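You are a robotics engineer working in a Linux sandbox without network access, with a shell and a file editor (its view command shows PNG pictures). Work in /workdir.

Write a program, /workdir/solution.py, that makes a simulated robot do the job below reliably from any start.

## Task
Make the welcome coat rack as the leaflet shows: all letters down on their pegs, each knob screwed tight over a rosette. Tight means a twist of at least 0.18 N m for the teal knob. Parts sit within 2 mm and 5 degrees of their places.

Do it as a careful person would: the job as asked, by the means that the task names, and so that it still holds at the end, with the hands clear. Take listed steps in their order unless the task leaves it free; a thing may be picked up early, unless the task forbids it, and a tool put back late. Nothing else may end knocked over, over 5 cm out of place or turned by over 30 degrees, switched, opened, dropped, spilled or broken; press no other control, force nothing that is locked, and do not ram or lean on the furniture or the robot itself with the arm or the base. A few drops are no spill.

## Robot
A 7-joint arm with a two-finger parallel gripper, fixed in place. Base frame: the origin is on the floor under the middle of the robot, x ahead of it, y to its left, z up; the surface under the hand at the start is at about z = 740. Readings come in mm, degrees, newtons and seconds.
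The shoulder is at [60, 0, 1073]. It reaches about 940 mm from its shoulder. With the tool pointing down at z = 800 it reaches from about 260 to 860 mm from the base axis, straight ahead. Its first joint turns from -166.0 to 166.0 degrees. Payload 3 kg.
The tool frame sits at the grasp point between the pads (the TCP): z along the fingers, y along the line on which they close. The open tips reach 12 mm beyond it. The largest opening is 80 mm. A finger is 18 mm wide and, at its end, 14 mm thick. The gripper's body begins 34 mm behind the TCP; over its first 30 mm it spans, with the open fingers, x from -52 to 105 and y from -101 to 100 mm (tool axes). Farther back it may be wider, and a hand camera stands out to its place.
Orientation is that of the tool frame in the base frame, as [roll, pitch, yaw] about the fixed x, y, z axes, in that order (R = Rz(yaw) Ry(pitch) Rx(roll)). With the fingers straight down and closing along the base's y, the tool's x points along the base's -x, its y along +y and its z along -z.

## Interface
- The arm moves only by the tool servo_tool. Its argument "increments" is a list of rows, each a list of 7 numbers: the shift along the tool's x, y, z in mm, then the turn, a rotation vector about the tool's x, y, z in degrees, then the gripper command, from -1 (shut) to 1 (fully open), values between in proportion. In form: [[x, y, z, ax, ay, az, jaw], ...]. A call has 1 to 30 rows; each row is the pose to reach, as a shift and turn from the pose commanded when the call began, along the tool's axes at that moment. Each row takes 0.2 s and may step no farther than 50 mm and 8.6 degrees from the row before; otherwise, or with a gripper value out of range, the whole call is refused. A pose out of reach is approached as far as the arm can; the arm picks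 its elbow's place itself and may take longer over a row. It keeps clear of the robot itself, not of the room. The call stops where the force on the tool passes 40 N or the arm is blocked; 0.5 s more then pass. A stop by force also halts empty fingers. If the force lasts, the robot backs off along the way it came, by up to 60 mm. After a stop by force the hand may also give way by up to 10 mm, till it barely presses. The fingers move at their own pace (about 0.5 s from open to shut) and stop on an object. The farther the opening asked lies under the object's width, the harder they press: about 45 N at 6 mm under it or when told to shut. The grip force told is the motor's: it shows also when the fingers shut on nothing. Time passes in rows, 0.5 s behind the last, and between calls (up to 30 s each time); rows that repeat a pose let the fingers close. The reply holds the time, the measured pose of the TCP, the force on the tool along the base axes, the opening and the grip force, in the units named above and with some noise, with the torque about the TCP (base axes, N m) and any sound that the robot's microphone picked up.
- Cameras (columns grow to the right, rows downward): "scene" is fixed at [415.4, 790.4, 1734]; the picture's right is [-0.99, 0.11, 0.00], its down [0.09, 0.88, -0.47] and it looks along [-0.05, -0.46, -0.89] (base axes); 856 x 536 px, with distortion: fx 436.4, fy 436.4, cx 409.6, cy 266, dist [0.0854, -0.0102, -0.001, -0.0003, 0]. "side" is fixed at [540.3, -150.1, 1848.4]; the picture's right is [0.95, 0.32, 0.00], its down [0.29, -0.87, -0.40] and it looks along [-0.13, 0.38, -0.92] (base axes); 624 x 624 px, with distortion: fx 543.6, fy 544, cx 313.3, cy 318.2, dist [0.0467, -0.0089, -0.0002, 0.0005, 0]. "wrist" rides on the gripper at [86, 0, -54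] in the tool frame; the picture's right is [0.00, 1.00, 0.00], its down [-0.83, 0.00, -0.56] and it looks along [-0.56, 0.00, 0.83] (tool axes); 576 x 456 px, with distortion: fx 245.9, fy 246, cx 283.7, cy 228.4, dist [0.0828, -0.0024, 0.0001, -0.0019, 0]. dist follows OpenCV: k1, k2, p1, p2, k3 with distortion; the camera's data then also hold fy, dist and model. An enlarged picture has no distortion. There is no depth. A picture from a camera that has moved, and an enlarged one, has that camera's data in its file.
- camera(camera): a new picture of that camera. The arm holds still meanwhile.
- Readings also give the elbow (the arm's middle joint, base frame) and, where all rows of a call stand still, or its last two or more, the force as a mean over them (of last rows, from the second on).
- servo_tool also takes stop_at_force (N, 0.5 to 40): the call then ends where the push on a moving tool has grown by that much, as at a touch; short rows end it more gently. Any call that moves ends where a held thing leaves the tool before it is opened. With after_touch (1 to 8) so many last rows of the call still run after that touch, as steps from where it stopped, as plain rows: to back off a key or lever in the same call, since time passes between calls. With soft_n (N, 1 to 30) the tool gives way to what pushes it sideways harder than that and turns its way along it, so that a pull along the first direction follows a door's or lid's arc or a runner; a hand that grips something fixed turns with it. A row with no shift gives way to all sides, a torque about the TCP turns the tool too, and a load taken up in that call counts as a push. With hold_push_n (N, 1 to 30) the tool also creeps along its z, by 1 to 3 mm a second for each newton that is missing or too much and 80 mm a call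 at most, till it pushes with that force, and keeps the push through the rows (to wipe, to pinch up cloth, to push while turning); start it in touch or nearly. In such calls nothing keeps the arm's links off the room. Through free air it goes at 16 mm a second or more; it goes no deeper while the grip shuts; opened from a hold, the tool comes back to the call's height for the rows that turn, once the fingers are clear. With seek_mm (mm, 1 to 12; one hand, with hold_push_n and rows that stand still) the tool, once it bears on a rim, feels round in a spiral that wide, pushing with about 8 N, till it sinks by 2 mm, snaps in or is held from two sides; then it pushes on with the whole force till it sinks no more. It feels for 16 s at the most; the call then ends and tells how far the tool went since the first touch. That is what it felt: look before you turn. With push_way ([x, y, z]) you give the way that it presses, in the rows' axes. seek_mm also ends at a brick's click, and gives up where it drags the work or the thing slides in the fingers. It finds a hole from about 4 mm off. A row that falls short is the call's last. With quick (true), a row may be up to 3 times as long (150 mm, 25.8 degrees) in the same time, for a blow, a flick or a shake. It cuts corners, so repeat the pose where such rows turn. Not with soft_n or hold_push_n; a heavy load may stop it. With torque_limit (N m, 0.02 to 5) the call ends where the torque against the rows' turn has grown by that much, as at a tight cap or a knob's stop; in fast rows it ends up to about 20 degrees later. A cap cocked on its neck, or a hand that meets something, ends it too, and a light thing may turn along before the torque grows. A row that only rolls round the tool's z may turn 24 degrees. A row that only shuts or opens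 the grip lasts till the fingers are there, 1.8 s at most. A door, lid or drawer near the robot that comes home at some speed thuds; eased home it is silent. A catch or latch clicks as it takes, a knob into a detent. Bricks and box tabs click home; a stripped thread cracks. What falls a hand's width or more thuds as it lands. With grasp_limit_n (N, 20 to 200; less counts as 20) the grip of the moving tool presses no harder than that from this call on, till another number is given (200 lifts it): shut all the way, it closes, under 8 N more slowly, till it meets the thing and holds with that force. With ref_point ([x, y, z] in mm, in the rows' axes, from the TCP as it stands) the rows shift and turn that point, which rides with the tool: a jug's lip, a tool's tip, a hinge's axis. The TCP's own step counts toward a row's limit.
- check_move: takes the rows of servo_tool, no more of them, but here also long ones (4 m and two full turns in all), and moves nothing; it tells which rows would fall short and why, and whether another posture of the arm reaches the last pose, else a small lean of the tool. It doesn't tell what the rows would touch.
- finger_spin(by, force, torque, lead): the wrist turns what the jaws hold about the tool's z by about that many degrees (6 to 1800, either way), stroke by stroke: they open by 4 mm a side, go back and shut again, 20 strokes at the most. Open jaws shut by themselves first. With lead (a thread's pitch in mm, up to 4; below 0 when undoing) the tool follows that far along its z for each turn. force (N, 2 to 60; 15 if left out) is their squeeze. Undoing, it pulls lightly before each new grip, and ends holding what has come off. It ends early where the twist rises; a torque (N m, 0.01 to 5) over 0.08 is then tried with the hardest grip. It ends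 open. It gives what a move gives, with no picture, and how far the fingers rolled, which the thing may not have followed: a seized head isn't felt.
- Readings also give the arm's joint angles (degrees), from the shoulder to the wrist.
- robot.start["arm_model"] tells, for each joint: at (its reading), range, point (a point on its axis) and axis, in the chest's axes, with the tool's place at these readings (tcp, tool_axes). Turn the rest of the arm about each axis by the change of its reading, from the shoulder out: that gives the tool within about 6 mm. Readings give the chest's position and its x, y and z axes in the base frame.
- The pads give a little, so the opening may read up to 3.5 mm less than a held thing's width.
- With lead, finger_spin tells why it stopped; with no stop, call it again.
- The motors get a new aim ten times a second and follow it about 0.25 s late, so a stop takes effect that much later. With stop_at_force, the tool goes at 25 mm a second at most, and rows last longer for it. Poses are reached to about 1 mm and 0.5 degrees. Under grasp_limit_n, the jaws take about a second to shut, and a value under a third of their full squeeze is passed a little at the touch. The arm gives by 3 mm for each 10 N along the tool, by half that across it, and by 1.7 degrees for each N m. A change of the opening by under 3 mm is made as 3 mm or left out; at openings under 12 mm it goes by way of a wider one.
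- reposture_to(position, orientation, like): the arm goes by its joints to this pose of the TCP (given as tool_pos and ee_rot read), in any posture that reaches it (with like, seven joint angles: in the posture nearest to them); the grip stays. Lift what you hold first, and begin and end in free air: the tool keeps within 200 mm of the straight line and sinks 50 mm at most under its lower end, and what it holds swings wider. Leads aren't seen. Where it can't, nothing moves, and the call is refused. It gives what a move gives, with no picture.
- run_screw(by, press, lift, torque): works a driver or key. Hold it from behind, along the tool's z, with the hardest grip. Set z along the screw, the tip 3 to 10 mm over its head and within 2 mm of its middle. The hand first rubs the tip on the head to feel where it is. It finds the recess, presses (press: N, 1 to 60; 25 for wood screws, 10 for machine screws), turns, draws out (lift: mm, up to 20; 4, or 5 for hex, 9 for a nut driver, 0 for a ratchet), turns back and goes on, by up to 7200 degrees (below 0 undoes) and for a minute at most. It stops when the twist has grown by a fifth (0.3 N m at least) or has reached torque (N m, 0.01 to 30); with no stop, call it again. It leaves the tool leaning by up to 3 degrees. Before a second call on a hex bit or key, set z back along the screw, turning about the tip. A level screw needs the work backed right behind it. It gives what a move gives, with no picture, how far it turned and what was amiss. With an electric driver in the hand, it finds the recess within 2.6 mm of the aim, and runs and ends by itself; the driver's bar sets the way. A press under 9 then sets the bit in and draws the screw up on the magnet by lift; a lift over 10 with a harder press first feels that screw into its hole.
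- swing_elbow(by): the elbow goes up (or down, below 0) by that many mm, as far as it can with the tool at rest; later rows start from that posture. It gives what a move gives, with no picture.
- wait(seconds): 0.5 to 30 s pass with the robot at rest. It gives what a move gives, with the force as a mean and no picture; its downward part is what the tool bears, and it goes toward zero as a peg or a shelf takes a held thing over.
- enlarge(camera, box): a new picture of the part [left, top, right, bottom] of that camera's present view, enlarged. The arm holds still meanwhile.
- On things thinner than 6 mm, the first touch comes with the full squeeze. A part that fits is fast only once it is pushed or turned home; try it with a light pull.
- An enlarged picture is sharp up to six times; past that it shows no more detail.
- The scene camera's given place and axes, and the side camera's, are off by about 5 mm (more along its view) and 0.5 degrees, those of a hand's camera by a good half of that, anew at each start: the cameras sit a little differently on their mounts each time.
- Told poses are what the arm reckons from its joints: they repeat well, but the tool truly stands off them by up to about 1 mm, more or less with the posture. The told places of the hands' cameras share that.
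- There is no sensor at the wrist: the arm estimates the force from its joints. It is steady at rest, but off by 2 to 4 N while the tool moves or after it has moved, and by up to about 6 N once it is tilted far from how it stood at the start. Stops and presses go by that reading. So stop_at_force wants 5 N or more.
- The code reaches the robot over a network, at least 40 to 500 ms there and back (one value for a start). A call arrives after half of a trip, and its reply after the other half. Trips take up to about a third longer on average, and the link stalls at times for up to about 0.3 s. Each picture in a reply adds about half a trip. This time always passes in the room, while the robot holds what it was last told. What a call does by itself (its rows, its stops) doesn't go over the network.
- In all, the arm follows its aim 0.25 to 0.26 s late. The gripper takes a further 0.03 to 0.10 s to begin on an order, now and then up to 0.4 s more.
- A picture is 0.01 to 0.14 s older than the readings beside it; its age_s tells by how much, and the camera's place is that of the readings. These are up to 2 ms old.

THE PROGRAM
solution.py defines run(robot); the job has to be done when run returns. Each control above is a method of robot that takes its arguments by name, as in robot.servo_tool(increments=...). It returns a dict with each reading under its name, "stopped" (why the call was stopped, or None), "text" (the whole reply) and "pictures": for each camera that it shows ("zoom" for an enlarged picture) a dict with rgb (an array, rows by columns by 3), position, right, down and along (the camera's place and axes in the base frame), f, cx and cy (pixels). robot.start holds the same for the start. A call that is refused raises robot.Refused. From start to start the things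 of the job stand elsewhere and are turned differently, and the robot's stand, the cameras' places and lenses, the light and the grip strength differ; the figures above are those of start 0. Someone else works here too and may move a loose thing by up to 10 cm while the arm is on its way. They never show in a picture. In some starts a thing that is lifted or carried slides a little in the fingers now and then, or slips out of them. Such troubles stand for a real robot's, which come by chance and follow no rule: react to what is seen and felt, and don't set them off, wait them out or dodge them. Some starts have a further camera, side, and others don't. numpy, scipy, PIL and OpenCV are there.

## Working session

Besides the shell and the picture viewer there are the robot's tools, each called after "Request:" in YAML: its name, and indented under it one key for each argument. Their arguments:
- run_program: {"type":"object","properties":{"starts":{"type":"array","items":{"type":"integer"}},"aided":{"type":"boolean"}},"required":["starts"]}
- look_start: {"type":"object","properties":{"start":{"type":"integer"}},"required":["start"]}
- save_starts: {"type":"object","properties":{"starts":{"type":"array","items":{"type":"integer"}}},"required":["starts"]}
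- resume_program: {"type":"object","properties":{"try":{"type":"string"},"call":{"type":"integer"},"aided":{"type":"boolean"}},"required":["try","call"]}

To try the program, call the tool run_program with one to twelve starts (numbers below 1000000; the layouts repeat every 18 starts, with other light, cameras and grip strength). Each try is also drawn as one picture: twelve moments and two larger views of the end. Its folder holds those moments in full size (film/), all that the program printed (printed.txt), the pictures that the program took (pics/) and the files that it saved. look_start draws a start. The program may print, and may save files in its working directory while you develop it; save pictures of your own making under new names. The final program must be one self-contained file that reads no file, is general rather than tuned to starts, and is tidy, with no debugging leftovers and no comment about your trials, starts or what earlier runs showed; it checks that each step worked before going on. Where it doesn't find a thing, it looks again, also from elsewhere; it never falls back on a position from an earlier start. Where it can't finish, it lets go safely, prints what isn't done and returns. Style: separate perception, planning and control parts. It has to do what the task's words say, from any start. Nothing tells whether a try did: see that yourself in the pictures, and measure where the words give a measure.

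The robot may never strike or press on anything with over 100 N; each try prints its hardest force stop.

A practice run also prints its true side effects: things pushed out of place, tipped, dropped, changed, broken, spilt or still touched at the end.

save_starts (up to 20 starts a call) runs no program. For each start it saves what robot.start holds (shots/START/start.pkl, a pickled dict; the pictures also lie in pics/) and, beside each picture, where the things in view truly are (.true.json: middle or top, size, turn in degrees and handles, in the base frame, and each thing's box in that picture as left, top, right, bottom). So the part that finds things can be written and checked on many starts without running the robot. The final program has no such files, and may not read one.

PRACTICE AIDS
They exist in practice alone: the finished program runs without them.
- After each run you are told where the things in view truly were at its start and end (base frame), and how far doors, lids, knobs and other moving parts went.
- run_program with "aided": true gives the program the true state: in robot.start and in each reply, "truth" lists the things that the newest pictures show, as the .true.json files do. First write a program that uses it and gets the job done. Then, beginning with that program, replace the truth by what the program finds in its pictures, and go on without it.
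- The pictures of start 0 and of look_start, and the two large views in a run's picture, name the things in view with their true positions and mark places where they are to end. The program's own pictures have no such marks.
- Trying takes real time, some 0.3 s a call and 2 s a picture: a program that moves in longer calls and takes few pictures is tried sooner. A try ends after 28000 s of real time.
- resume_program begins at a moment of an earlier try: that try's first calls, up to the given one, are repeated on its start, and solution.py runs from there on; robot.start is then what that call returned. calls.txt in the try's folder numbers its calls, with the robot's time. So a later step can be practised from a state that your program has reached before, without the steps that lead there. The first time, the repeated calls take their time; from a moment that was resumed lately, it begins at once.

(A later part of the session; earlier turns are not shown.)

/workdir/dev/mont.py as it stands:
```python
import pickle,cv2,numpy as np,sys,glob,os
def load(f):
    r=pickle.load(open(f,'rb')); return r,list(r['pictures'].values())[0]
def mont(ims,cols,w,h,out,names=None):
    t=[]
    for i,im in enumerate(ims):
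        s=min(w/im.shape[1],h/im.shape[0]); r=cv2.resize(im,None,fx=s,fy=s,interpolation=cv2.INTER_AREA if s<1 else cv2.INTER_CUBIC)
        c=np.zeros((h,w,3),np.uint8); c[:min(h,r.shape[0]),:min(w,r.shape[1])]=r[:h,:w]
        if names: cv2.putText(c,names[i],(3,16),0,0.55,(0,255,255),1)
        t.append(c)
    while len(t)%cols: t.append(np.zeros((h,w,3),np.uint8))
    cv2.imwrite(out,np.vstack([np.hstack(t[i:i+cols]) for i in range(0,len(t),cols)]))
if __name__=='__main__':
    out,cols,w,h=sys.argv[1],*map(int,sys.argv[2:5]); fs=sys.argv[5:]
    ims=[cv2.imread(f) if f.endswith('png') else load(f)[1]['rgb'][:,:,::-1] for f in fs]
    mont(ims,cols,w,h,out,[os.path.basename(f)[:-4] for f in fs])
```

Request:
run_program:
  starts: [0,1,5,10,15,17]
  aided: true

```text
start 0: the program ran to its end; ended at 36 s after 24 calls; force stops 0; side effects: none; picture: runs/008_start0/film.png
truly, at the start (base frame, mm): blue plank middle [539.0, 234.0, 761.0], turned -46.0 degrees; wooden w letter middle [303.0, 451.0, 748.0], turned -145.0 degrees; wooden e letter middle [268.0, 285.0, 748.0], turned -66.0 degrees; wooden l letter middle [145.0, 416.0, 748.0], turned 177.0 degrees; wooden c letter middle [487.0, 605.0, 748.0], turned -171.0 degrees; wooden o letter middle [190.0, 491.0, 748.0], turned -34.0 degrees; wooden m letter middle [467.0, 733.0, 748.0], turned -65.0 degrees; wooden e letter middle [313.0, 619.0, 748.0], turned -48.0 degrees; gilt rosette middle [573.0, 7.0, 745.0], turned -103.0 degrees; gilt rosette middle [804.0, 66.0, 745.0], turned 119.0 degrees; gilt rosette middle [632.0, -79.0, 745.0], turned 172.0 degrees; teal knob middle [883.0, 38.0, 758.0], turned 143.0 degrees; teal knob middle [695.0, -12.0, 758.0], turned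 -174.0 degrees; teal knob middle [876.0, -37.0, 758.0], turned 138.0 degrees; coat rack leaflet middle [735.0, 433.0, 873.0], turned -44.0 degrees
truly, at the end (base frame, mm): blue plank middle [539.0, 234.0, 761.0], turned -46.0 degrees; wooden w letter middle [303.0, 451.0, 748.0], turned -145.0 degrees; wooden e letter middle [268.0, 285.0, 748.0], turned -66.0 degrees; wooden l letter middle [145.0, 416.0, 748.0], turned 177.0 degrees; wooden c letter middle [487.0, 605.0, 748.0], turned -171.0 degrees; wooden o letter middle [190.0, 491.0, 748.0], turned -34.0 degrees; wooden m letter middle [467.0, 733.0, 748.0], turned -65.0 degrees; wooden e letter middle [313.0, 619.0, 748.0], turned -48.0 degrees; gilt rosette middle [573.0, 7.0, 745.0], turned -103.0 degrees; gilt rosette middle [804.0, 66.0, 745.0], turned 119.0 degrees; gilt rosette middle [632.0, -79.0, 745.0], turned 172.0 degrees; teal knob middle [883.0, 38.0, 758.0], turned 143.0 degrees; teal knob middle [695.0, -12.0, 758.0], turned -174.0 degrees; teal knob middle [876.0, -37.0, 758.0], turned 138.0 degrees; coat rack leaflet middle [735.0, 433.0, 873.0], turned -44.0 degrees
s0 [244.5, 367.1, 1044.2] [179.9, 0.0, -116.7] F [3.1, -0.5, -0.4] M [0.06, 0.39, -0.16] 80.0 0.1 j [56.1, -22.2, 6.9, 145.9, 3.3, 56.2, -2.6] []
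s1 [381.3, 497.9, 1044.6] [-179.9, -0.1, -122.7] F [1.9, -2.1, -0.2] M [0.18, -0.01, -0.16] 80.0 0.1 j [51.5, 9.1, 6.0, 110.9, -1.2, 60.2, 0.8] []
s2 [559.9, 282.6, 1045.7] [179.9, 0.2, -150.7] F [1.5, -1.8, 1.2] M [0.14, 0.28, -0.18] 80.0 0.1 j [35.6, 5.8, -6.3, 115.3, 0.8, 58.8, -0.4] []
s3 [742.4, 96.5, 1044.7] [-180.0, -0.4, -171.7] F [0.7, -1.0, -1.8] M [0.12, -0.03, -0.28] 80.0 0.0 j [22.9, 27.7, -18.6, 85.1, 9.1, 69.0, -5.4] []
s4 [618.3, -21.3, 1044.7] [180.0, 0.2, 177.5] F [1.7, 0.6, -1.1] M [-0.02, 0.26, -0.01] 80.0 0.0 j [21.6, 3.5, -24.2, 118.6, 1.8, 58.0, -1.0] []
s5 [431.8, 158.2, 1043.7] [-179.8, 0.0, -156.8] F [0.4, -0.3, 0.8] M [0.08, 0.11, -0.23] 80.0 0.1 j [34.7, -23.7, -11.2, 147.0, -5.6, 56.4, 4.4] []
c0 [525.5, 220.1, 940.7] [179.8, -10.0, -136.1] F [-0.2, -1.8, -0.9] M [0.13, -0.08, -0.17] 80.0 0.1 j [37.8, 9.4, -11.9, 125.7, -1.1, 54.7, -17.2] []
c1 [482.2, 263.0, 860.0] [-180.0, -0.1, -136.2] F [0.5, -0.2, -0.3] M [-0.02, -0.05, -0.1] 80.0 0.0 j [39.9, 13.1, -7.6, 138.0, 3.5, 29.2, -14.4] []
c2 [448.4, 299.5, 859.9] [-179.6, -0.2, -45.6] F [0.8, -1.6, -2.4] M [0.15, -0.06, -0.26] 80.0 0.1 j [29.5, 12.0, 7.8, 139.7, -3.7, 28.0, -94.1] []
c3 [600.3, 139.9, 859.5] [-179.7, -0.2, 133.7] F [0.5, -2.0, 0.0] M [0.27, 0.07, -0.07] 80.0 0.0 j [41.2, 23.1, -26.2, 124.9, 17.3, 35.7, 48.9] []
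c4 [495.6, 191.8, 860.4] [179.8, -25.0, 43.9] F [1.7, -1.6, -0.2] M [0.43, 0.15, -0.12] 80.0 0.0 j [-24.0, 17.7, 32.2, 147.5, -67.0, -6.3, -150.6] []

start 1: the program ran to its end; ended at 37 s after 24 calls; force stops 0; side effects: none; picture: runs/008_start1/film.png
truly, at the start (base frame, mm): blue plank middle [434.0, 430.0, 761.0], turned -46.0 degrees; wooden w letter middle [34.0, 654.0, 748.0], turned 59.0 degrees; wooden e letter middle [153.0, 504.0, 748.0], turned -74.0 degrees; wooden l letter middle [299.0, 710.0, 748.0], turned -26.0 degrees; wooden c letter middle [144.0, 736.0, 748.0], turned 32.0 degrees; wooden o letter middle [334.0, 332.0, 748.0], turned 134.0 degrees; wooden m letter middle [126.0, 589.0, 748.0], turned -39.0 degrees; wooden e letter middle [398.0, 786.0, 748.0], turned -85.0 degrees; gilt rosette middle [585.0, 123.0, 745.0], turned 163.0 degrees; gilt rosette middle [445.0, 219.0, 745.0], turned -140.0 degrees; gilt rosette middle [647.0, 73.0, 745.0], turned -126.0 degrees; teal knob middle [743.0, 328.0, 758.0], turned -114.0 degrees; teal knob middle [623.0, 210.0, 758.0], turned -166.0 degrees; teal knob middle [700.0, 183.0, 758.0], turned -100.0 degrees
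truly, at the end (base frame, mm): blue plank middle [434.0, 430.0, 761.0], turned -46.0 degrees; wooden w letter middle [34.0, 654.0, 748.0], turned 59.0 degrees; wooden e letter middle [153.0, 504.0, 748.0], turned -74.0 degrees; wooden l letter middle [299.0, 710.0, 748.0], turned -26.0 degrees; wooden c letter middle [144.0, 736.0, 748.0], turned 32.0 degrees; wooden o letter middle [334.0, 332.0, 748.0], turned 134.0 degrees; wooden m letter middle [126.0, 589.0, 748.0], turned -39.0 degrees; wooden e letter middle [398.0, 786.0, 748.0], turned -85.0 degrees; gilt rosette middle [585.0, 123.0, 745.0], turned 163.0 degrees; gilt rosette middle [445.0, 219.0, 745.0], turned -140.0 degrees; gilt rosette middle [647.0, 73.0, 745.0], turned -126.0 degrees; teal knob middle [743.0, 328.0, 758.0], turned -114.0 degrees; teal knob middle [623.0, 210.0, 758.0], turned -166.0 degrees; teal knob middle [700.0, 183.0, 758.0], turned -100.0 degrees; coat rack leaflet middle [578.0, 585.0, 873.0], turned -42.0 degrees
s0 [139.1, 563.2, 1045.2] [179.9, 0.1, -97.9] F [0.2, -1.5, 0.3] M [0.24, -0.02, 0.04] 79.9 0.0 j [51.2, 5.8, 31.5, 116.3, -3.4, 58.8, 2.3] []
s1 [277.1, 693.8, 1044.7] [-179.8, -0.1, -107.3] F [-0.5, 0.1, -0.2] M [0.06, 0.04, -0.15] 79.9 0.0 j [55.9, 37.0, 24.4, 72.0, -15.1, 74.2, 7.3] []
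s2 [455.4, 478.9, 1044.3] [179.8, -0.2, -129.7] F [0.1, -0.6, 0.1] M [0.25, -0.08, 0.0] 79.9 0.1 j [33.9, 14.6, 18.0, 104.2, -4.8, 62.2, 3.3] []
s3 [636.4, 292.1, 1045.4] [180.0, 0.3, -153.1] F [0.9, 0.4, -0.2] M [-0.01, 0.24, -0.01] 79.9 0.0 j [20.5, 18.1, 7.2, 98.4, -2.5, 63.4, 1.6] []
s4 [514.0, 174.0, 1045.5] [-179.8, -0.1, -159.0] F [-0.7, 0.6, -0.6] M [0.02, -0.27, 0.04] 79.9 0.1 j [16.3, -8.7, 4.6, 132.5, 0.7, 56.3, -0.6] []
s5 [327.1, 354.1, 1046.1] [179.8, 0.3, -126.9] F [-0.4, 0.0, 0.0] M [0.2, -0.11, -0.08] 79.9 0.1 j [36.3, -17.0, 16.1, 140.4, 5.9, 55.8, -4.7] []
c0 [419.6, 416.5, 938.9] [-179.7, -10.3, -136.0] F [-0.2, -1.3, 0.2] M [0.16, 0.0, 0.04] 79.9 0.0 j [33.9, 15.6, 15.8, 117.5, -4.1, 57.9, 8.0] []
c1 [377.9, 459.1, 860.5] [179.9, 0.2, -136.1] F [0.3, -0.2, -0.1] M [-0.02, 0.08, -0.12] 79.9 0.1 j [39.4, 21.2, 15.6, 125.6, -9.9, 34.0, 18.2] []
c2 [343.9, 495.6, 860.7] [-179.8, 0.1, -46.1] F [0.5, -0.9, 0.3] M [0.24, 0.07, -0.03] 79.9 0.1 j [27.9, 26.0, 32.0, 122.3, -22.5, 37.2, -58.4] []
c3 [496.1, 336.7, 859.2] [-179.7, -0.2, 134.2] F [-1.0, 0.2, 0.1] M [0.16, 0.1, 0.1] 79.9 0.1 j [39.4, 19.8, -1.7, 126.9, 1.4, 33.7, 82.5] []
c4 [391.2, 387.6, 859.2] [179.7, -25.0, 44.0] F [1.9, -0.4, 0.2] M [0.12, 0.18, 0.05] 79.9 0.1 j [21.9, 17.1, 17.3, 138.5, -86.1, 2.5, -101.1] []

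start 5: the program ran to its end; ended at 44 s after 24 calls; force stops 0; side effects: none; picture: runs/008_start5/film.png
truly, at the start (base frame, mm): blue plank middle [434.0, 376.0, 761.0], turned -44.0 degrees; wooden w letter middle [213.0, 664.0, 748.0], turned 179.0 degrees; wooden e letter middle [7.0, 575.0, 748.0], turned -119.0 degrees; wooden l letter middle [224.0, 365.0, 748.0], turned 149.0 degrees; wooden c letter middle [102.0, 617.0, 748.0], turned 58.0 degrees; wooden o letter middle [247.0, 820.0, 748.0], turned -174.0 degrees; wooden m letter middle [392.0, 751.0, 748.0], turned 71.0 degrees; wooden e letter middle [135.0, 712.0, 748.0], turned 126.0 degrees; gilt rosette middle [312.0, 291.0, 745.0], turned -45.0 degrees; gilt rosette middle [787.0, 257.0, 745.0], turned -96.0 degrees; gilt rosette middle [480.0, 138.0, 745.0], turned 109.0 degrees; teal knob middle [632.0, 62.0, 758.0], turned 107.0 degrees; teal knob middle [551.0, 98.0, 758.0], turned 84.0 degrees; teal knob middle [413.0, 199.0, 758.0], turned 59.0 degrees
truly, at the end (base frame, mm): blue plank middle [434.0, 376.0, 761.0], turned -44.0 degrees; wooden w letter middle [213.0, 664.0, 748.0], turned 179.0 degrees; wooden e letter middle [7.0, 575.0, 748.0], turned -119.0 degrees; wooden l letter middle [224.0, 365.0, 748.0], turned 149.0 degrees; wooden c letter middle [102.0, 617.0, 748.0], turned 58.0 degrees; wooden o letter middle [247.0, 820.0, 748.0], turned -174.0 degrees; wooden m letter middle [392.0, 751.0, 748.0], turned 71.0 degrees; wooden e letter middle [135.0, 712.0, 748.0], turned 126.0 degrees; gilt rosette middle [312.0, 291.0, 745.0], turned -45.0 degrees; gilt rosette middle [787.0, 257.0, 745.0], turned -96.0 degrees; gilt rosette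 middle [480.0, 138.0, 745.0], turned 109.0 degrees; teal knob middle [632.0, 62.0, 758.0], turned 107.0 degrees; teal knob middle [551.0, 98.0, 758.0], turned 84.0 degrees; teal knob middle [413.0, 199.0, 758.0], turned 59.0 degrees; coat rack leaflet middle [615.0, 488.0, 873.0], turned -45.0 degrees
s0 [133.8, 498.1, 1045.3] [179.8, 0.1, -98.5] F [1.2, 1.0, 0.0] M [-0.05, 0.0, 0.04] 80.1 0.0 j [58.4, -6.4, 22.6, 129.4, 3.1, 56.4, -2.3] []
s1 [268.6, 634.6, 1044.5] [-179.9, -0.2, -108.0] F [0.3, 0.5, 1.2] M [0.02, -0.05, 0.03] 80.1 0.1 j [58.4, 23.1, 15.9, 91.8, -6.8, 66.3, 3.9] []
s2 [453.0, 425.4, 1045.6] [179.9, 0.2, -132.9] F [0.7, 1.6, -0.6] M [-0.12, 0.13, -0.02] 80.1 0.0 j [41.4, 6.6, 6.0, 114.1, -0.7, 59.0, 0.6] []
s3 [641.0, 245.7, 1045.5] [-180.0, 0.0, -157.1] F [1.0, 0.3, 0.4] M [0.02, -0.11, -0.08] 80.1 0.1 j [27.3, 15.5, -4.8, 101.8, 1.5, 62.7, -0.9] []
s4 [524.1, 123.5, 1044.8] [-179.8, 0.2, -165.1] F [0.5, 0.2, 0.4] M [0.17, 0.0, 0.08] 80.1 0.0 j [23.2, -10.0, -8.0, 133.9, -1.9, 55.7, 1.4] []
s5 [329.2, 295.4, 1045.7] [-180.0, 0.0, -132.3] F [0.9, 0.2, 0.7] M [0.03, -0.06, 0.05] 80.1 0.1 j [42.5, -24.3, 4.9, 147.6, 2.5, 56.6, -2.0] []
c0 [420.3, 362.3, 939.8] [179.8, -10.0, -133.9] F [-0.5, -0.2, 0.1] M [-0.06, -0.17, 0.07] 80.1 0.0 j [40.2, 9.0, 5.0, 126.1, -0.9, 55.0, -0.3] []
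c1 [376.5, 402.9, 860.2] [179.8, -0.2, -134.1] F [0.9, 0.1, 0.3] M [0.04, 0.0, -0.02] 80.1 0.0 j [44.3, 14.8, 7.2, 135.0, -3.3, 30.4, 8.3] []
c2 [341.0, 438.6, 859.5] [-179.7, -0.3, -44.0] F [0.6, 0.6, 0.2] M [0.04, -0.12, 0.01] 80.1 0.1 j [36.0, 17.0, 20.5, 133.3, -12.1, 31.0, -70.0] []
c3 [500.0, 285.3, 859.9] [-179.8, -0.2, 135.9] F [0.8, 1.0, -1.0] M [-0.06, 0.04, 0.05] 80.1 0.1 j [43.5, 16.6, -10.2, 132.5, 5.8, 31.5, 72.9] []
c4 [392.4, 333.0, 859.9] [179.8, -24.6, 45.9] F [1.1, 0.1, -0.3] M [0.16, 0.02, 0.01] 80.1 0.1 j [30.4, 13.7, 1.6, 141.4, -99.6, -5.3, -93.2] []

start 10: the program ran to its end; ended at 38 s after 24 calls; force stops 0; side effects: none; picture: runs/008_start10/film.png
truly, at the start (base frame, mm): blue plank middle [557.0, -68.0, 761.0], turned -90.0 degrees; wooden w letter middle [693.0, 243.0, 748.0], turned 154.0 degrees; wooden e letter middle [465.0, 361.0, 748.0], turned -8.0 degrees; wooden l letter middle [481.0, 245.0, 748.0], turned 133.0 degrees; wooden c letter middle [793.0, 353.0, 748.0], turned -6.0 degrees; wooden o letter middle [837.0, 217.0, 748.0], turned 107.0 degrees; wooden m letter middle [412.0, -25.0, 748.0], turned -130.0 degrees; wooden e letter middle [557.0, 330.0, 748.0], turned 27.0 degrees; gilt rosette middle [539.0, -365.0, 745.0], turned -62.0 degrees; gilt rosette middle [392.0, -128.0, 745.0], turned 98.0 degrees; gilt rosette middle [456.0, -359.0, 745.0], turned 45.0 degrees; teal knob middle [429.0, -268.0, 758.0], turned 116.0 degrees; teal knob middle [698.0, -150.0, 758.0], turned -18.0 degrees; teal knob middle [699.0, -370.0, 758.0], turned -166.0 degrees
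truly, at the end (base frame, mm): blue plank middle [557.0, -68.0, 761.0], turned -90.0 degrees; wooden w letter middle [693.0, 243.0, 748.0], turned 154.0 degrees; wooden e letter middle [465.0, 361.0, 748.0], turned -8.0 degrees; wooden l letter middle [481.0, 245.0, 748.0], turned 133.0 degrees; wooden c letter middle [793.0, 353.0, 748.0], turned -6.0 degrees; wooden o letter middle [837.0, 217.0, 748.0], turned 107.0 degrees; wooden m letter middle [412.0, -25.0, 748.0], turned -130.0 degrees; wooden e letter middle [557.0, 330.0, 748.0], turned 27.0 degrees; gilt rosette middle [539.0, -365.0, 745.0], turned -62.0 degrees; gilt rosette middle [392.0, -128.0, 745.0], turned 98.0 degrees; gilt rosette middle [456.0, -359.0, 745.0], turned 45.0 degrees; teal knob middle [429.0, -268.0, 758.0], turned 116.0 degrees; teal knob middle [698.0, -150.0, 758.0], turned -18.0 degrees; teal knob middle [699.0, -370.0, 758.0], turned -166.0 degrees; coat rack leaflet middle [847.0, -58.0, 873.0], turned -93.0 degrees
s0 [437.0, 232.1, 1044.5] [179.8, -0.2, -148.3] F [0.0, 0.4, -1.2] M [-0.09, 0.02, -0.08] 79.9 0.2 j [42.0, -16.4, -10.1, 140.3, -3.2, 56.0, 2.4] []
s1 [627.3, 232.2, 1046.0] [-179.8, 0.3, -157.8] F [1.1, 0.5, -0.7] M [-0.09, 0.07, 0.07] 79.9 0.0 j [35.5, 12.6, -14.2, 106.4, 3.2, 61.1, -2.1] []
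s2 [606.5, -48.5, 1044.8] [-180.0, -0.2, 174.9] F [1.1, -0.8, -1.1] M [0.0, 0.18, -0.14] 79.9 0.1 j [20.5, 1.9, -25.7, 120.4, 1.0, 58.1, -0.7] []
s3 [607.2, -307.2, 1045.3] [179.7, 0.2, 150.7] F [-0.2, 0.8, -1.4] M [-0.17, -0.07, -0.08] 79.9 0.1 j [6.3, 18.8, -39.8, 102.5, 13.6, 63.4, -8.9] []
s4 [437.2, -308.2, 1045.2] [-179.6, 0.2, 140.8] F [0.5, 0.4, 0.7] M [-0.04, 0.08, 0.01] 79.9 0.0 j [5.6, -12.0, -43.3, 132.4, -10.3, 56.6, 7.8] []
s5 [427.3, -47.7, 1047.0] [179.9, 0.1, 172.4] F [0.8, -0.1, 0.0] M [0.06, 0.16, -0.07] 79.9 0.0 j [18.1, -32.9, -24.4, 151.8, -15.0, 59.6, 12.5] []
c0 [536.8, -68.0, 938.9] [179.8, -10.3, -179.8] F [0.4, 0.7, -0.4] M [-0.07, 0.04, -0.02] 79.9 0.1 j [24.4, 5.6, -32.4, 132.0, 2.1, 53.5, -9.6] []
c1 [537.0, -8.1, 860.0] [179.9, -0.1, -179.9] F [-0.6, -1.0, -0.3] M [0.05, -0.03, -0.01] 79.9 0.1 j [26.7, 11.6, -26.3, 141.8, 11.0, 28.3, -9.0] []
c2 [537.2, 42.5, 860.0] [180.0, -0.1, -89.9] F [0.6, -1.7, -0.4] M [0.18, -0.07, 0.07] 79.9 0.0 j [16.8, 10.9, -11.2, 141.6, 4.2, 27.9, -87.9] []
c3 [535.7, -178.2, 860.2] [179.7, -0.1, 89.5] F [-0.5, -0.9, -0.4] M [0.06, -0.04, -0.07] 79.9 0.0 j [26.1, 20.4, -44.5, 135.0, 27.1, 32.8, 50.7] []
c4 [497.0, -68.3, 859.4] [-179.9, -25.3, -0.1] F [0.4, -1.3, 0.0] M [-0.02, -0.11, 0.03] 79.9 0.0 j [-37.9, 14.5, 18.0, 136.9, -140.9, -7.3, -59.3] []

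start 15: the program ran to its end; ended at 41 s after 24 calls; force stops 0; side effects: none; picture: runs/008_start15/film.png
truly, at the start (base frame, mm): blue plank middle [410.0, 394.0, 761.0], turned -42.0 degrees; wooden w letter middle [236.0, 656.0, 748.0], turned 103.0 degrees; wooden e letter middle [54.0, 497.0, 748.0], turned -137.0 degrees; wooden l letter middle [141.0, 577.0, 748.0], turned -95.0 degrees; wooden c letter middle [361.0, 827.0, 748.0], turned 133.0 degrees; wooden o letter middle [55.0, 633.0, 748.0], turned -41.0 degrees; wooden m letter middle [323.0, 735.0, 748.0], turned -136.0 degrees; wooden e letter middle [141.0, 717.0, 748.0], turned 130.0 degrees; gilt rosette middle [611.0, 128.0, 745.0], turned 8.0 degrees; gilt rosette middle [736.0, 158.0, 745.0], turned 63.0 degrees; gilt rosette middle [455.0, 125.0, 745.0], turned -152.0 degrees; teal knob middle [596.0, 32.0, 758.0], turned -87.0 degrees; teal knob middle [507.0, 55.0, 758.0], turned 126.0 degrees; teal knob middle [787.0, 233.0, 758.0], turned 26.0 degrees; coat rack leaflet middle [584.0, 559.0, 873.0], turned -46.0 degrees
truly, at the end (base frame, mm): blue plank middle [410.0, 394.0, 761.0], turned -42.0 degrees; wooden w letter middle [236.0, 656.0, 748.0], turned 103.0 degrees; wooden e letter middle [54.0, 497.0, 748.0], turned -137.0 degrees; wooden l letter middle [141.0, 577.0, 748.0], turned -95.0 degrees; wooden c letter middle [361.0, 827.0, 748.0], turned 133.0 degrees; wooden o letter middle [55.0, 633.0, 748.0], turned -41.0 degrees; wooden m letter middle [323.0, 735.0, 748.0], turned -136.0 degrees; wooden e letter middle [141.0, 717.0, 748.0], turned 130.0 degrees; gilt rosette middle [611.0, 128.0, 745.0], turned 8.0 degrees; gilt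 rosette middle [736.0, 158.0, 745.0], turned 63.0 degrees; gilt rosette middle [455.0, 125.0, 745.0], turned -152.0 degrees; teal knob middle [596.0, 32.0, 758.0], turned -87.0 degrees; teal knob middle [507.0, 55.0, 758.0], turned 126.0 degrees; teal knob middle [787.0, 233.0, 758.0], turned 26.0 degrees; coat rack leaflet middle [584.0, 559.0, 873.0], turned -46.0 degrees
s0 [106.7, 505.9, 1045.0] [-179.9, 0.1, -95.4] F [0.1, 0.9, 0.3] M [-0.03, -0.04, -0.03] 80.0 0.1 j [68.4, -5.3, 16.0, 128.6, 1.7, 56.4, -1.2] []
s1 [234.1, 646.6, 1044.5] [180.0, -0.3, -104.8] F [0.2, 1.4, 0.2] M [-0.05, -0.12, -0.06] 80.0 0.1 j [67.2, 23.0, 9.2, 91.2, -3.9, 66.5, 2.0] []
s2 [427.7, 444.4, 1044.5] [179.9, 0.0, -130.0] F [-0.1, 2.1, -0.3] M [-0.12, -0.1, -0.04] 80.0 0.0 j [50.9, 6.4, -0.6, 114.5, 0.2, 59.2, 0.2] []
s3 [622.9, 270.6, 1044.4] [179.9, 0.0, -153.8] F [-0.1, 2.4, 1.4] M [-0.15, -0.2, -0.2] 80.0 0.0 j [35.7, 14.7, -11.0, 103.5, 3.3, 62.1, -2.7] []
s4 [507.2, 144.9, 1045.4] [179.9, 0.1, -162.7] F [-0.1, 1.6, 0.7] M [-0.12, 0.0, 0.02] 80.0 0.0 j [35.5, -12.1, -17.1, 135.7, -4.1, 55.9, 3.8] []
s5 [306.7, 310.3, 1044.7] [180.0, -0.1, -128.2] F [-0.1, 1.2, 0.6] M [-0.11, -0.18, 0.05] 80.0 0.0 j [53.1, -24.7, -1.5, 148.2, -0.8, 56.6, 0.3] []
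c0 [397.6, 379.2, 938.9] [180.0, -10.0, -132.0] F [0.0, 1.5, 1.5] M [-0.08, -0.09, -0.21] 80.0 0.1 j [50.6, 8.5, -2.3, 126.9, 0.5, 54.6, 0.0] []
c1 [352.0, 418.9, 861.3] [-179.8, 0.0, -132.2] F [-1.3, 1.1, 2.1] M [-0.01, -0.31, -0.02] 80.0 0.1 j [54.5, 14.3, 0.7, 135.4, -0.6, 30.3, 7.8] []
c2 [315.5, 453.0, 859.3] [179.9, -0.2, -42.1] F [-0.2, 1.1, -0.6] M [-0.13, -0.16, 0.03] 80.0 0.1 j [46.0, 16.3, 14.0, 133.4, -7.8, 31.1, -71.7] []
c3 [478.5, 305.6, 859.0] [179.9, -0.4, 138.1] F [-0.1, 2.2, 1.2] M [-0.13, -0.15, -0.14] 80.0 0.0 j [54.9, 16.5, -18.0, 133.8, 10.6, 30.9, 70.4] []
c4 [370.2, 350.0, 859.5] [-179.5, -25.0, 47.5] F [0.1, 0.6, 1.2] M [0.01, 0.06, -0.08] 80.0 0.0 j [37.2, 14.1, -1.3, 139.4, -110.2, -6.0, -80.1] []

start 17: the program ran to its end; ended at 39 s after 24 calls; force stops 0; side effects: none; picture: runs/008_start17/film.png
truly, at the start (base frame, mm): blue plank middle [460.0, 389.0, 761.0], turned -45.0 degrees; wooden w letter middle [367.0, 709.0, 748.0], turned -42.0 degrees; wooden e letter middle [64.0, 577.0, 748.0], turned 162.0 degrees; wooden l letter middle [228.0, 591.0, 748.0], turned -173.0 degrees; wooden c letter middle [454.0, 598.0, 748.0], turned 37.0 degrees; wooden o letter middle [153.0, 511.0, 748.0], turned 13.0 degrees; wooden m letter middle [271.0, 379.0, 748.0], turned 74.0 degrees; wooden e letter middle [113.0, 665.0, 748.0], turned 129.0 degrees; gilt rosette middle [384.0, 278.0, 745.0], turned -1.0 degrees; gilt rosette middle [694.0, 229.0, 745.0], turned 146.0 degrees; gilt rosette middle [902.0, 194.0, 745.0], turned 115.0 degrees; teal knob middle [483.0, 173.0, 758.0], turned 36.0 degrees; teal knob middle [799.0, 241.0, 758.0], turned -114.0 degrees; teal knob middle [744.0, 73.0, 758.0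], turned 151.0 degrees
truly, at the end (base frame, mm): blue plank middle [460.0, 389.0, 761.0], turned -45.0 degrees; wooden w letter middle [367.0, 709.0, 748.0], turned -42.0 degrees; wooden e letter middle [64.0, 577.0, 748.0], turned 162.0 degrees; wooden l letter middle [228.0, 591.0, 748.0], turned -173.0 degrees; wooden c letter middle [454.0, 598.0, 748.0], turned 37.0 degrees; wooden o letter middle [153.0, 511.0, 748.0], turned 13.0 degrees; wooden m letter middle [271.0, 379.0, 748.0], turned 74.0 degrees; wooden e letter middle [113.0, 665.0, 748.0], turned 129.0 degrees; gilt rosette middle [384.0, 278.0, 745.0], turned -1.0 degrees; gilt rosette middle [694.0, 229.0, 745.0], turned 146.0 degrees; gilt rosette middle [902.0, 194.0, 745.0], turned 115.0 degrees; teal knob middle [483.0, 173.0, 758.0], turned 36.0 degrees; teal knob middle [799.0, 241.0, 758.0], turned -114.0 degrees; teal knob middle [744.0, 73.0, 758.0], turned 151.0 degrees; coat rack leaflet middle [723.0, 536.0, 873.0], turned -44.0 degrees
s0 [162.9, 515.7, 1045.2] [179.9, 0.0, -101.4] F [-0.1, -2.5, 0.2] M [0.36, 0.07, 0.06] 80.0 0.0 j [75.0, -2.1, 3.6, 125.0, 0.3, 57.1, -0.1] []
s1 [297.4, 651.3, 1044.5] [-179.9, -0.1, -109.8] F [-1.5, -1.5, -2.1] M [0.13, -0.15, 0.02] 80.0 0.0 j [72.2, 27.3, -2.8, 84.3, 1.2, 68.6, -0.9] []
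s2 [480.4, 438.0, 1045.7] [179.8, 0.2, -134.2] F [-0.6, -1.3, -1.1] M [0.14, 0.0, 0.02] 80.0 0.1 j [57.1, 11.5, -11.7, 107.7, 2.8, 60.8, -1.6] []
s3 [666.4, 255.3, 1045.1] [-180.0, -0.2, -156.8] F [-0.7, -0.4, 0.3] M [0.06, -0.02, 0.09] 80.0 0.0 j [42.9, 22.0, -23.5, 94.4, 9.5, 65.7, -6.2] []
s4 [543.8, 135.1, 1044.6] [180.0, 0.3, -164.5] F [-0.4, -0.7, -1.6] M [0.26, 0.03, 0.0] 80.0 0.1 j [42.7, -6.9, -26.6, 129.8, -3.7, 56.1, 2.8] []
s5 [354.1, 312.2, 1044.9] [-179.9, -0.2, -133.3] F [0.4, -1.1, 0.4] M [0.2, 0.01, -0.01] 80.0 0.0 j [58.5, -19.0, -11.4, 142.6, -4.5, 56.3, 3.6] []
c0 [446.3, 374.3, 939.2] [-179.8, -10.1, -135.3] F [-0.4, -0.1, 0.0] M [0.06, 0.01, 0.14] 80.0 0.0 j [56.6, 13.4, -12.9, 120.3, 3.2, 56.8, -2.8] []
c1 [403.4, 417.3, 861.3] [179.8, 0.1, -135.0] F [0.5, -2.0, -0.6] M [0.16, -0.01, 0.04] 80.0 0.1 j [62.5, 18.4, -11.6, 129.4, 7.1, 32.5, 0.5] []
c2 [368.8, 452.9, 859.4] [-179.9, 0.0, -44.9] F [1.4, -2.0, -1.3] M [0.33, 0.12, 0.0] 80.0 0.1 j [49.4, 19.4, 6.1, 127.9, -3.7, 32.8, -76.8] []
c3 [523.0, 297.0, 860.1] [-179.9, 0.0, 135.0] F [-0.9, -0.9, 0.3] M [-0.09, -0.14, -0.09] 80.0 0.0 j [63.6, 22.7, -30.2, 126.7, 19.6, 35.1, 64.1] []
c4 [417.7, 346.7, 859.9] [-179.9, -24.9, 45.0] F [0.1, -2.3, -0.7] M [0.37, -0.05, 0.1] 80.0 0.0 j [43.5, 15.7, -11.5, 142.7, -72.2, -8.7, -118.2] []
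```

```bash
cd /workdir; ls runs; cut -c1-200 runs/008*/printed.txt; python3 dev/mont.py /tmp/m.png 4 480 380 runs/008*/s[0-5].pkl runs/008*/c[0-4].pkl
```

```text
002_start6
003_start11
004_start17
005_start11
006_start11
007_start11
008_start0
008_start1
008_start10
008_start15
008_start17
008_start5
s0 [244.5, 367.1, 1044.2] [179.9, 0.0, -116.7] F [3.1, -0.5, -0.4] M [0.06, 0.39, -0.16] 80.0 0.1 j [56.1, -22.2, 6.9, 145.9, 3.3, 56.2, -2.6] []
s1 [381.3, 497.9, 1044.6] [-179.9, -0.1, -122.7] F [1.9, -2.1, -0.2] M [0.18, -0.01, -0.16] 80.0 0.1 j [51.5, 9.1, 6.0, 110.9, -1.2, 60.2, 0.8] []
s2 [559.9, 282.6, 1045.7] [179.9, 0.2, -150.7] F [1.5, -1.8, 1.2] M [0.14, 0.28, -0.18] 80.0 0.1 j [35.6, 5.8, -6.3, 115.3, 0.8, 58.8, -0.4] []
s3 [742.4, 96.5, 1044.7] [-180.0, -0.4, -171.7] F [0.7, -1.0, -1.8] M [0.12, -0.03, -0.28] 80.0 0.0 j [22.9, 27.7, -18.6, 85.1, 9.1, 69.0, -5.4] []
s4 [618.3, -21.3, 1044.7] [180.0, 0.2, 177.5] F [1.7, 0.6, -1.1] M [-0.02, 0.26, -0.01] 80.0 0.0 j [21.6, 3.5, -24.2, 118.6, 1.8, 58.0, -1.0] []
s5 [431.8, 158.2, 1043.7] [-179.8, 0.0, -156.8] F [0.4, -0.3, 0.8] M [0.08, 0.11, -0.23] 80.0 0.1 j [34.7, -23.7, -11.2, 147.0, -5.6, 56.4, 4.4] []
c0 [525.5, 220.1, 940.7] [179.8, -10.0, -136.1] F [-0.2, -1.8, -0.9] M [0.13, -0.08, -0.17] 80.0 0.1 j [37.8, 9.4, -11.9, 125.7, -1.1, 54.7, -17.2] []
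c1 [482.2, 263.0, 860.0] [-180.0, -0.1, -136.2] F [0.5, -0.2, -0.3] M [-0.02, -0.05, -0.1] 80.0 0.0 j [39.9, 13.1, -7.6, 138.0, 3.5, 29.2, -14.4] []
c2 [448.4, 299.5, 859.9] [-179.6, -0.2, -45.6] F [0.8, -1.6, -2.4] M [0.15, -0.06, -0.26] 80.0 0.1 j [29.5, 12.0, 7.8, 139.7, -3.7, 28.0, -94.1] []
c3 [600.3, 139.9, 859.5] [-179.7, -0.2, 133.7] F [0.5, -2.0, 0.0] M [0.27, 0.07, -0.07] 80.0 0.0 j [41.2, 23.1, -26.2, 124.9, 17.3, 35.7, 48.9] []
c4 [495.6, 191.8, 860.4] [179.8, -25.0, 43.9] F [1.7, -1.6, -0.2] M [0.43, 0.15, -0.12] 80.0 0.0 j [-24.0, 17.7, 32.2, 147.5, -67.0, -6.3, -150.6] []
s0 [139.1, 563.2, 1045.2] [179.9, 0.1, -97.9] F [0.2, -1.5, 0.3] M [0.24, -0.02, 0.04] 79.9 0.0 j [51.2, 5.8, 31.5, 116.3, -3.4, 58.8, 2.3] []
s1 [277.1, 693.8, 1044.7] [-179.8, -0.1, -107.3] F [-0.5, 0.1, -0.2] M [0.06, 0.04, -0.15] 79.9 0.0 j [55.9, 37.0, 24.4, 72.0, -15.1, 74.2, 7.3] []
s2 [455.4, 478.9, 1044.3] [179.8, -0.2, -129.7] F [0.1, -0.6, 0.1] M [0.25, -0.08, 0.0] 79.9 0.1 j [33.9, 14.6, 18.0, 104.2, -4.8, 62.2, 3.3] []
s3 [636.4, 292.1, 1045.4] [180.0, 0.3, -153.1] F [0.9, 0.4, -0.2] M [-0.01, 0.24, -0.01] 79.9 0.0 j [20.5, 18.1, 7.2, 98.4, -2.5, 63.4, 1.6] []
s4 [514.0, 174.0, 1045.5] [-179.8, -0.1, -159.0] F [-0.7, 0.6, -0.6] M [0.02, -0.27, 0.04] 79.9 0.1 j [16.3, -8.7, 4.6, 132.5, 0.7, 56.3, -0.6] []
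s5 [327.1, 354.1, 1046.1] [179.8, 0.3, -126.9] F [-0.4, 0.0, 0.0] M [0.2, -0.11, -0.08] 79.9 0.1 j [36.3, -17.0, 16.1, 140.4, 5.9, 55.8, -4.7] []
c0 [419.6, 416.5, 938.9] [-179.7, -10.3, -136.0] F [-0.2, -1.3, 0.2] M [0.16, 0.0, 0.04] 79.9 0.0 j [33.9, 15.6, 15.8, 117.5, -4.1, 57.9, 8.0] []
c1 [377.9, 459.1, 860.5] [179.9, 0.2, -136.1] F [0.3, -0.2, -0.1] M [-0.02, 0.08, -0.12] 79.9 0.1 j [39.4, 21.2, 15.6, 125.6, -9.9, 34.0, 18.2] []
c2 [343.9, 495.6, 860.7] [-179.8, 0.1, -46.1] F [0.5, -0.9, 0.3] M [0.24, 0.07, -0.03] 79.9 0.1 j [27.9, 26.0, 32.0, 122.3, -22.5, 37.2, -58.4] []
c3 [496.1, 336.7, 859.2] [-179.7, -0.2, 134.2] F [-1.0, 0.2, 0.1] M [0.16, 0.1, 0.1] 79.9 0.1 j [39.4, 19.8, -1.7, 126.9, 1.4, 33.7, 82.5] []
c4 [391.2, 387.6, 859.2] [179.7, -25.0, 44.0] F [1.9, -0.4, 0.2] M [0.12, 0.18, 0.05] 79.9 0.1 j [21.9, 17.1, 17.3, 138.5, -86.1, 2.5, -101.1] []
s0 [437.0, 232.1, 1044.5] [179.8, -0.2, -148.3] F [0.0, 0.4, -1.2] M [-0.09, 0.02, -0.08] 79.9 0.2 j [42.0, -16.4, -10.1, 140.3, -3.2, 56.0, 2.4] []
s1 [627.3, 232.2, 1046.0] [-179.8, 0.3, -157.8] F [1.1, 0.5, -0.7] M [-0.09, 0.07, 0.07] 79.9 0.0 j [35.5, 12.6, -14.2, 106.4, 3.2, 61.1, -2.1] []
s2 [606.5, -48.5, 1044.8] [-180.0, -0.2, 174.9] F [1.1, -0.8, -1.1] M [0.0, 0.18, -0.14] 79.9 0.1 j [20.5, 1.9, -25.7, 120.4, 1.0, 58.1, -0.7] []
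s3 [607.2, -307.2, 1045.3] [179.7, 0.2, 150.7] F [-0.2, 0.8, -1.4] M [-0.17, -0.07, -0.08] 79.9 0.1 j [6.3, 18.8, -39.8, 102.5, 13.6, 63.4, -8.9] []
s4 [437.2, -308.2, 1045.2] [-179.6, 0.2, 140.8] F [0.5, 0.4, 0.7] M [-0.04, 0.08, 0.01] 79.9 0.0 j [5.6, -12.0, -43.3, 132.4, -10.3, 56.6, 7.8] []
s5 [427.3, -47.7, 1047.0] [179.9, 0.1, 172.4] F [0.8, -0.1, 0.0] M [0.06, 0.16, -0.07] 79.9 0.0 j [18.1, -32.9, -24.4, 151.8, -15.0, 59.6, 12.5] []
c0 [536.8, -68.0, 938.9] [179.8, -10.3, -179.8] F [0.4, 0.7, -0.4] M [-0.07, 0.04, -0.02] 79.9 0.1 j [24.4, 5.6, -32.4, 132.0, 2.1, 53.5, -9.6] []
c1 [537.0, -8.1, 860.0] [179.9, -0.1, -179.9] F [-0.6, -1.0, -0.3] M [0.05, -0.03, -0.01] 79.9 0.1 j [26.7, 11.6, -26.3, 141.8, 11.0, 28.3, -9.0] []
c2 [537.2, 42.5, 860.0] [180.0, -0.1, -89.9] F [0.6, -1.7, -0.4] M [0.18, -0.07, 0.07] 79.9 0.0 j [16.8, 10.9, -11.2, 141.6, 4.2, 27.9, -87.9] []
c3 [535.7, -178.2, 860.2] [179.7, -0.1, 89.5] F [-0.5, -0.9, -0.4] M [0.06, -0.04, -0.07] 79.9 0.0 j [26.1, 20.4, -44.5, 135.0, 27.1, 32.8, 50.7] []
c4 [497.0, -68.3, 859.4] [-179.9, -25.3, -0.1] F [0.4, -1.3, 0.0] M [-0.02, -0.11, 0.03] 79.9 0.0 j [-37.9, 14.5, 18.0, 136.9, -140.9, -7.3, -59.3] []
s0 [106.7, 505.9, 1045.0] [-179.9, 0.1, -95.4] F [0.1, 0.9, 0.3] M [-0.03, -0.04, -0.03] 80.0 0.1 j [68.4, -5.3, 16.0, 128.6, 1.7, 56.4, -1.2] []
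s1 [234.1, 646.6, 1044.5] [180.0, -0.3, -104.8] F [0.2, 1.4, 0.2] M [-0.05, -0.12, -0.06] 80.0 0.1 j [67.2, 23.0, 9.2, 91.2, -3.9, 66.5, 2.0] []
s2 [427.7, 444.4, 1044.5] [179.9, 0.0, -130.0] F [-0.1, 2.1, -0.3] M [-0.12, -0.1, -0.04] 80.0 0.0 j [50.9, 6.4, -0.6, 114.5, 0.2, 59.2, 0.2] []
s3 [622.9, 270.6, 1044.4] [179.9, 0.0, -153.8] F [-0.1, 2.4, 1.4] M [-0.15, -0.2, -0.2] 80.0 0.0 j [35.7, 14.7, -11.0, 103.5, 3.3, 62.1, -2.7] []
s4 [507.2, 144.9, 1045.4] [179.9, 0.1, -162.7] F [-0.1, 1.6, 0.7] M [-0.12, 0.0, 0.02] 80.0 0.0 j [35.5, -12.1, -17.1, 135.7, -4.1, 55.9, 3.8] []
s5 [306.7, 310.3, 1044.7] [180.0, -0.1, -128.2] F [-0.1, 1.2, 0.6] M [-0.11, -0.18, 0.05] 80.0 0.0 j [53.1, -24.7, -1.5, 148.2, -0.8, 56.6, 0.3] []
c0 [397.6, 379.2, 938.9] [180.0, -10.0, -132.0] F [0.0, 1.5, 1.5] M [-0.08, -0.09, -0.21] 80.0 0.1 j [50.6, 8.5, -2.3, 126.9, 0.5, 54.6, 0.0] []
c1 [352.0, 418.9, 861.3] [-179.8, 0.0, -132.2] F [-1.3, 1.1, 2.1] M [-0.01, -0.31, -0.02] 80.0 0.1 j [54.5, 14.3, 0.7, 135.4, -0.6, 30.3, 7.8] []
c2 [315.5, 453.0, 859.3] [179.9, -0.2, -42.1] F [-0.2, 1.1, -0.6] M [-0.13, -0.16, 0.03] 80.0 0.1 j [46.0, 16.3, 14.0, 133.4, -7.8, 31.1, -71.7] []
c3 [478.5, 305.6, 859.0] [179.9, -0.4, 138.1] F [-0.1, 2.2, 1.2] M [-0.13, -0.15, -0.14] 80.0 0.0 j [54.9, 16.5, -18.0, 133.8, 10.6, 30.9, 70.4] []
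c4 [370.2, 350.0, 859.5] [-179.5, -25.0, 47.5] F [0.1, 0.6, 1.2] M [0.01, 0.06, -0.08] 80.0 0.0 j [37.2, 14.1, -1.3, 139.4, -110.2, -6.0, -80.1] []
s0 [162.9, 515.7, 1045.2] [179.9, 0.0, -101.4] F [-0.1, -2.5, 0.2] M [0.36, 0.07, 0.06] 80.0 0.0 j [75.0, -2.1, 3.6, 125.0, 0.3, 57.1, -0.1] []
s1 [297.4, 651.3, 1044.5] [-179.9, -0.1, -109.8] F [-1.5, -1.5, -2.1] M [0.13, -0.15, 0.02] 80.0 0.0 j [72.2, 27.3, -2.8, 84.3, 1.2, 68.6, -0.9] []
s2 [480.4, 438.0, 1045.7] [179.8, 0.2, -134.2] F [-0.6, -1.3, -1.1] M [0.14, 0.0, 0.02] 80.0 0.1 j [57.1, 11.5, -11.7, 107.7, 2.8, 60.8, -1.6] []
s3 [666.4, 255.3, 1045.1] [-180.0, -0.2, -156.8] F [-0.7, -0.4, 0.3] M [0.06, -0.02, 0.09] 80.0 0.0 j [42.9, 22.0, -23.5, 94.4, 9.5, 65.7, -6.2] []
s4 [543.8, 135.1, 1044.6] [180.0, 0.3, -164.5] F [-0.4, -0.7, -1.6] M [0.26, 0.03, 0.0] 80.0 0.1 j [42.7, -6.9, -26.6, 129.8, -3.7, 56.1, 2.8] []
s5 [354.1, 312.2, 1044.9] [-179.9, -0.2, -133.3] F [0.4, -1.1, 0.4] M [0.2, 0.01, -0.01] 80.0 0.0 j [58.5, -19.0, -11.4, 142.6, -4.5, 56.3, 3.6] []
c0 [446.3, 374.3, 939.2] [-179.8, -10.1, -135.3] F [-0.4, -0.1, 0.0] M [0.06, 0.01, 0.14] 80.0 0.0 j [56.6, 13.4, -12.9, 120.3, 3.2, 56.8, -2.8] []
c1 [403.4, 417.3, 861.3] [179.8, 0.1, -135.0] F [0.5, -2.0, -0.6] M [0.16, -0.01, 0.04] 80.0 0.1 j [62.5, 18.4, -11.6, 129.4, 7.1, 32.5, 0.5] []
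c2 [368.8, 452.9, 859.4] [-179.9, 0.0, -44.9] F [1.4, -2.0, -1.3] M [0.33, 0.12, 0.0] 80.0 0.1 j [49.4, 19.4, 6.1, 127.9, -3.7, 32.8, -76.8] []
c3 [523.0, 297.0, 860.1] [-179.9, 0.0, 135.0] F [-0.9, -0.9, 0.3] M [-0.09, -0.14, -0.09] 80.0 0.0 j [63.6, 22.7, -30.2, 126.7, 19.6, 35.1, 64.1] []
c4 [417.7, 346.7, 859.9] [-179.9, -24.9, 45.0] F [0.1, -2.3, -0.7] M [0.37, -0.05, 0.1] 80.0 0.0 j [43.5, 15.7, -11.5, 142.7, -72.2, -8.7, -118.2] []
s0 [133.8, 498.1, 1045.3] [179.8, 0.1, -98.5] F [1.2, 1.0, 0.0] M [-0.05, 0.0, 0.04] 80.1 0.0 j [58.4, -6.4, 22.6, 129.4, 3.1, 56.4, -2.3] []
s1 [268.6, 634.6, 1044.5] [-179.9, -0.2, -108.0] F [0.3, 0.5, 1.2] M [0.02, -0.05, 0.03] 80.1 0.1 j [58.4, 23.1, 15.9, 91.8, -6.8, 66.3, 3.9] []
s2 [453.0, 425.4, 1045.6] [179.9, 0.2, -132.9] F [0.7, 1.6, -0.6] M [-0.12, 0.13, -0.02] 80.1 0.0 j [41.4, 6.6, 6.0, 114.1, -0.7, 59.0, 0.6] []
s3 [641.0, 245.7, 1045.5] [-180.0, 0.0, -157.1] F [1.0, 0.3, 0.4] M [0.02, -0.11, -0.08] 80.1 0.1 j [27.3, 15.5, -4.8, 101.8, 1.5, 62.7, -0.9] []
s4 [524.1, 123.5, 1044.8] [-179.8, 0.2, -165.1] F [0.5, 0.2, 0.4] M [0.17, 0.0, 0.08] 80.1 0.0 j [23.2, -10.0, -8.0, 133.9, -1.9, 55.7, 1.4] []
s5 [329.2, 295.4, 1045.7] [-180.0, 0.0, -132.3] F [0.9, 0.2, 0.7] M [0.03, -0.06, 0.05] 80.1 0.1 j [42.5, -24.3, 4.9, 147.6, 2.5, 56.6, -2.0] []
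c0 [420.3, 362.3, 939.8] [179.8, -10.0, -133.9] F [-0.5, -0.2, 0.1] M [-0.06, -0.17, 0.07] 80.1 0.0 j [40.2, 9.0, 5.0, 126.1, -0.9, 55.0, -0.3] []
c1 [376.5, 402.9, 860.2] [179.8, -0.2, -134.1] F [0.9, 0.1, 0.3] M [0.04, 0.0, -0.02] 80.1 0.0 j [44.3, 14.8, 7.2, 135.0, -3.3, 30.4, 8.3] []
c2 [341.0, 438.6, 859.5] [-179.7, -0.3, -44.0] F [0.6, 0.6, 0.2] M [0.04, -0.12, 0.01] 80.1 0.1 j [36.0, 17.0, 20.5, 133.3, -12.1, 31.0, -70.0] []
c3 [500.0, 285.3, 859.9] [-179.8, -0.2, 135.9] F [0.8, 1.0, -1.0] M [-0.06, 0.04, 0.05] 80.1 0.1 j [43.5, 16.6, -10.2, 132.5, 5.8, 31.5, 72.9] []
c4 [392.4, 333.0, 859.9] [179.8, -24.6, 45.9] F [1.1, 0.1, -0.3] M [0.16, 0.02, 0.01] 80.1 0.1 j [30.4, 13.7, 1.6, 141.4, -99.6, -5.3, -93.2] []
```

View /tmp/m.png

```text
read_image /tmp/m.png failed: ret.returncode=1, ret.stderr=b'convert: the picture is 1920x6460 pixels; each side may be at most 4096\n'
```

```bash
cd /workdir && python3 dev/mont.py /tmp/m.png 4 480 380 runs/008_start0/s[0-5].pkl runs/008_start0/c[0-4].pkl;  python3 dev/mont.py /tmp/m2.png 5 384 304 runs/008_start{1,5,10,15,17}/s1.pkl runs/008_start{1,5,10,15,17}/s3.pkl runs/008_start{1,5,10,15,17}/c0.pkl
```

```text
(no output)
```

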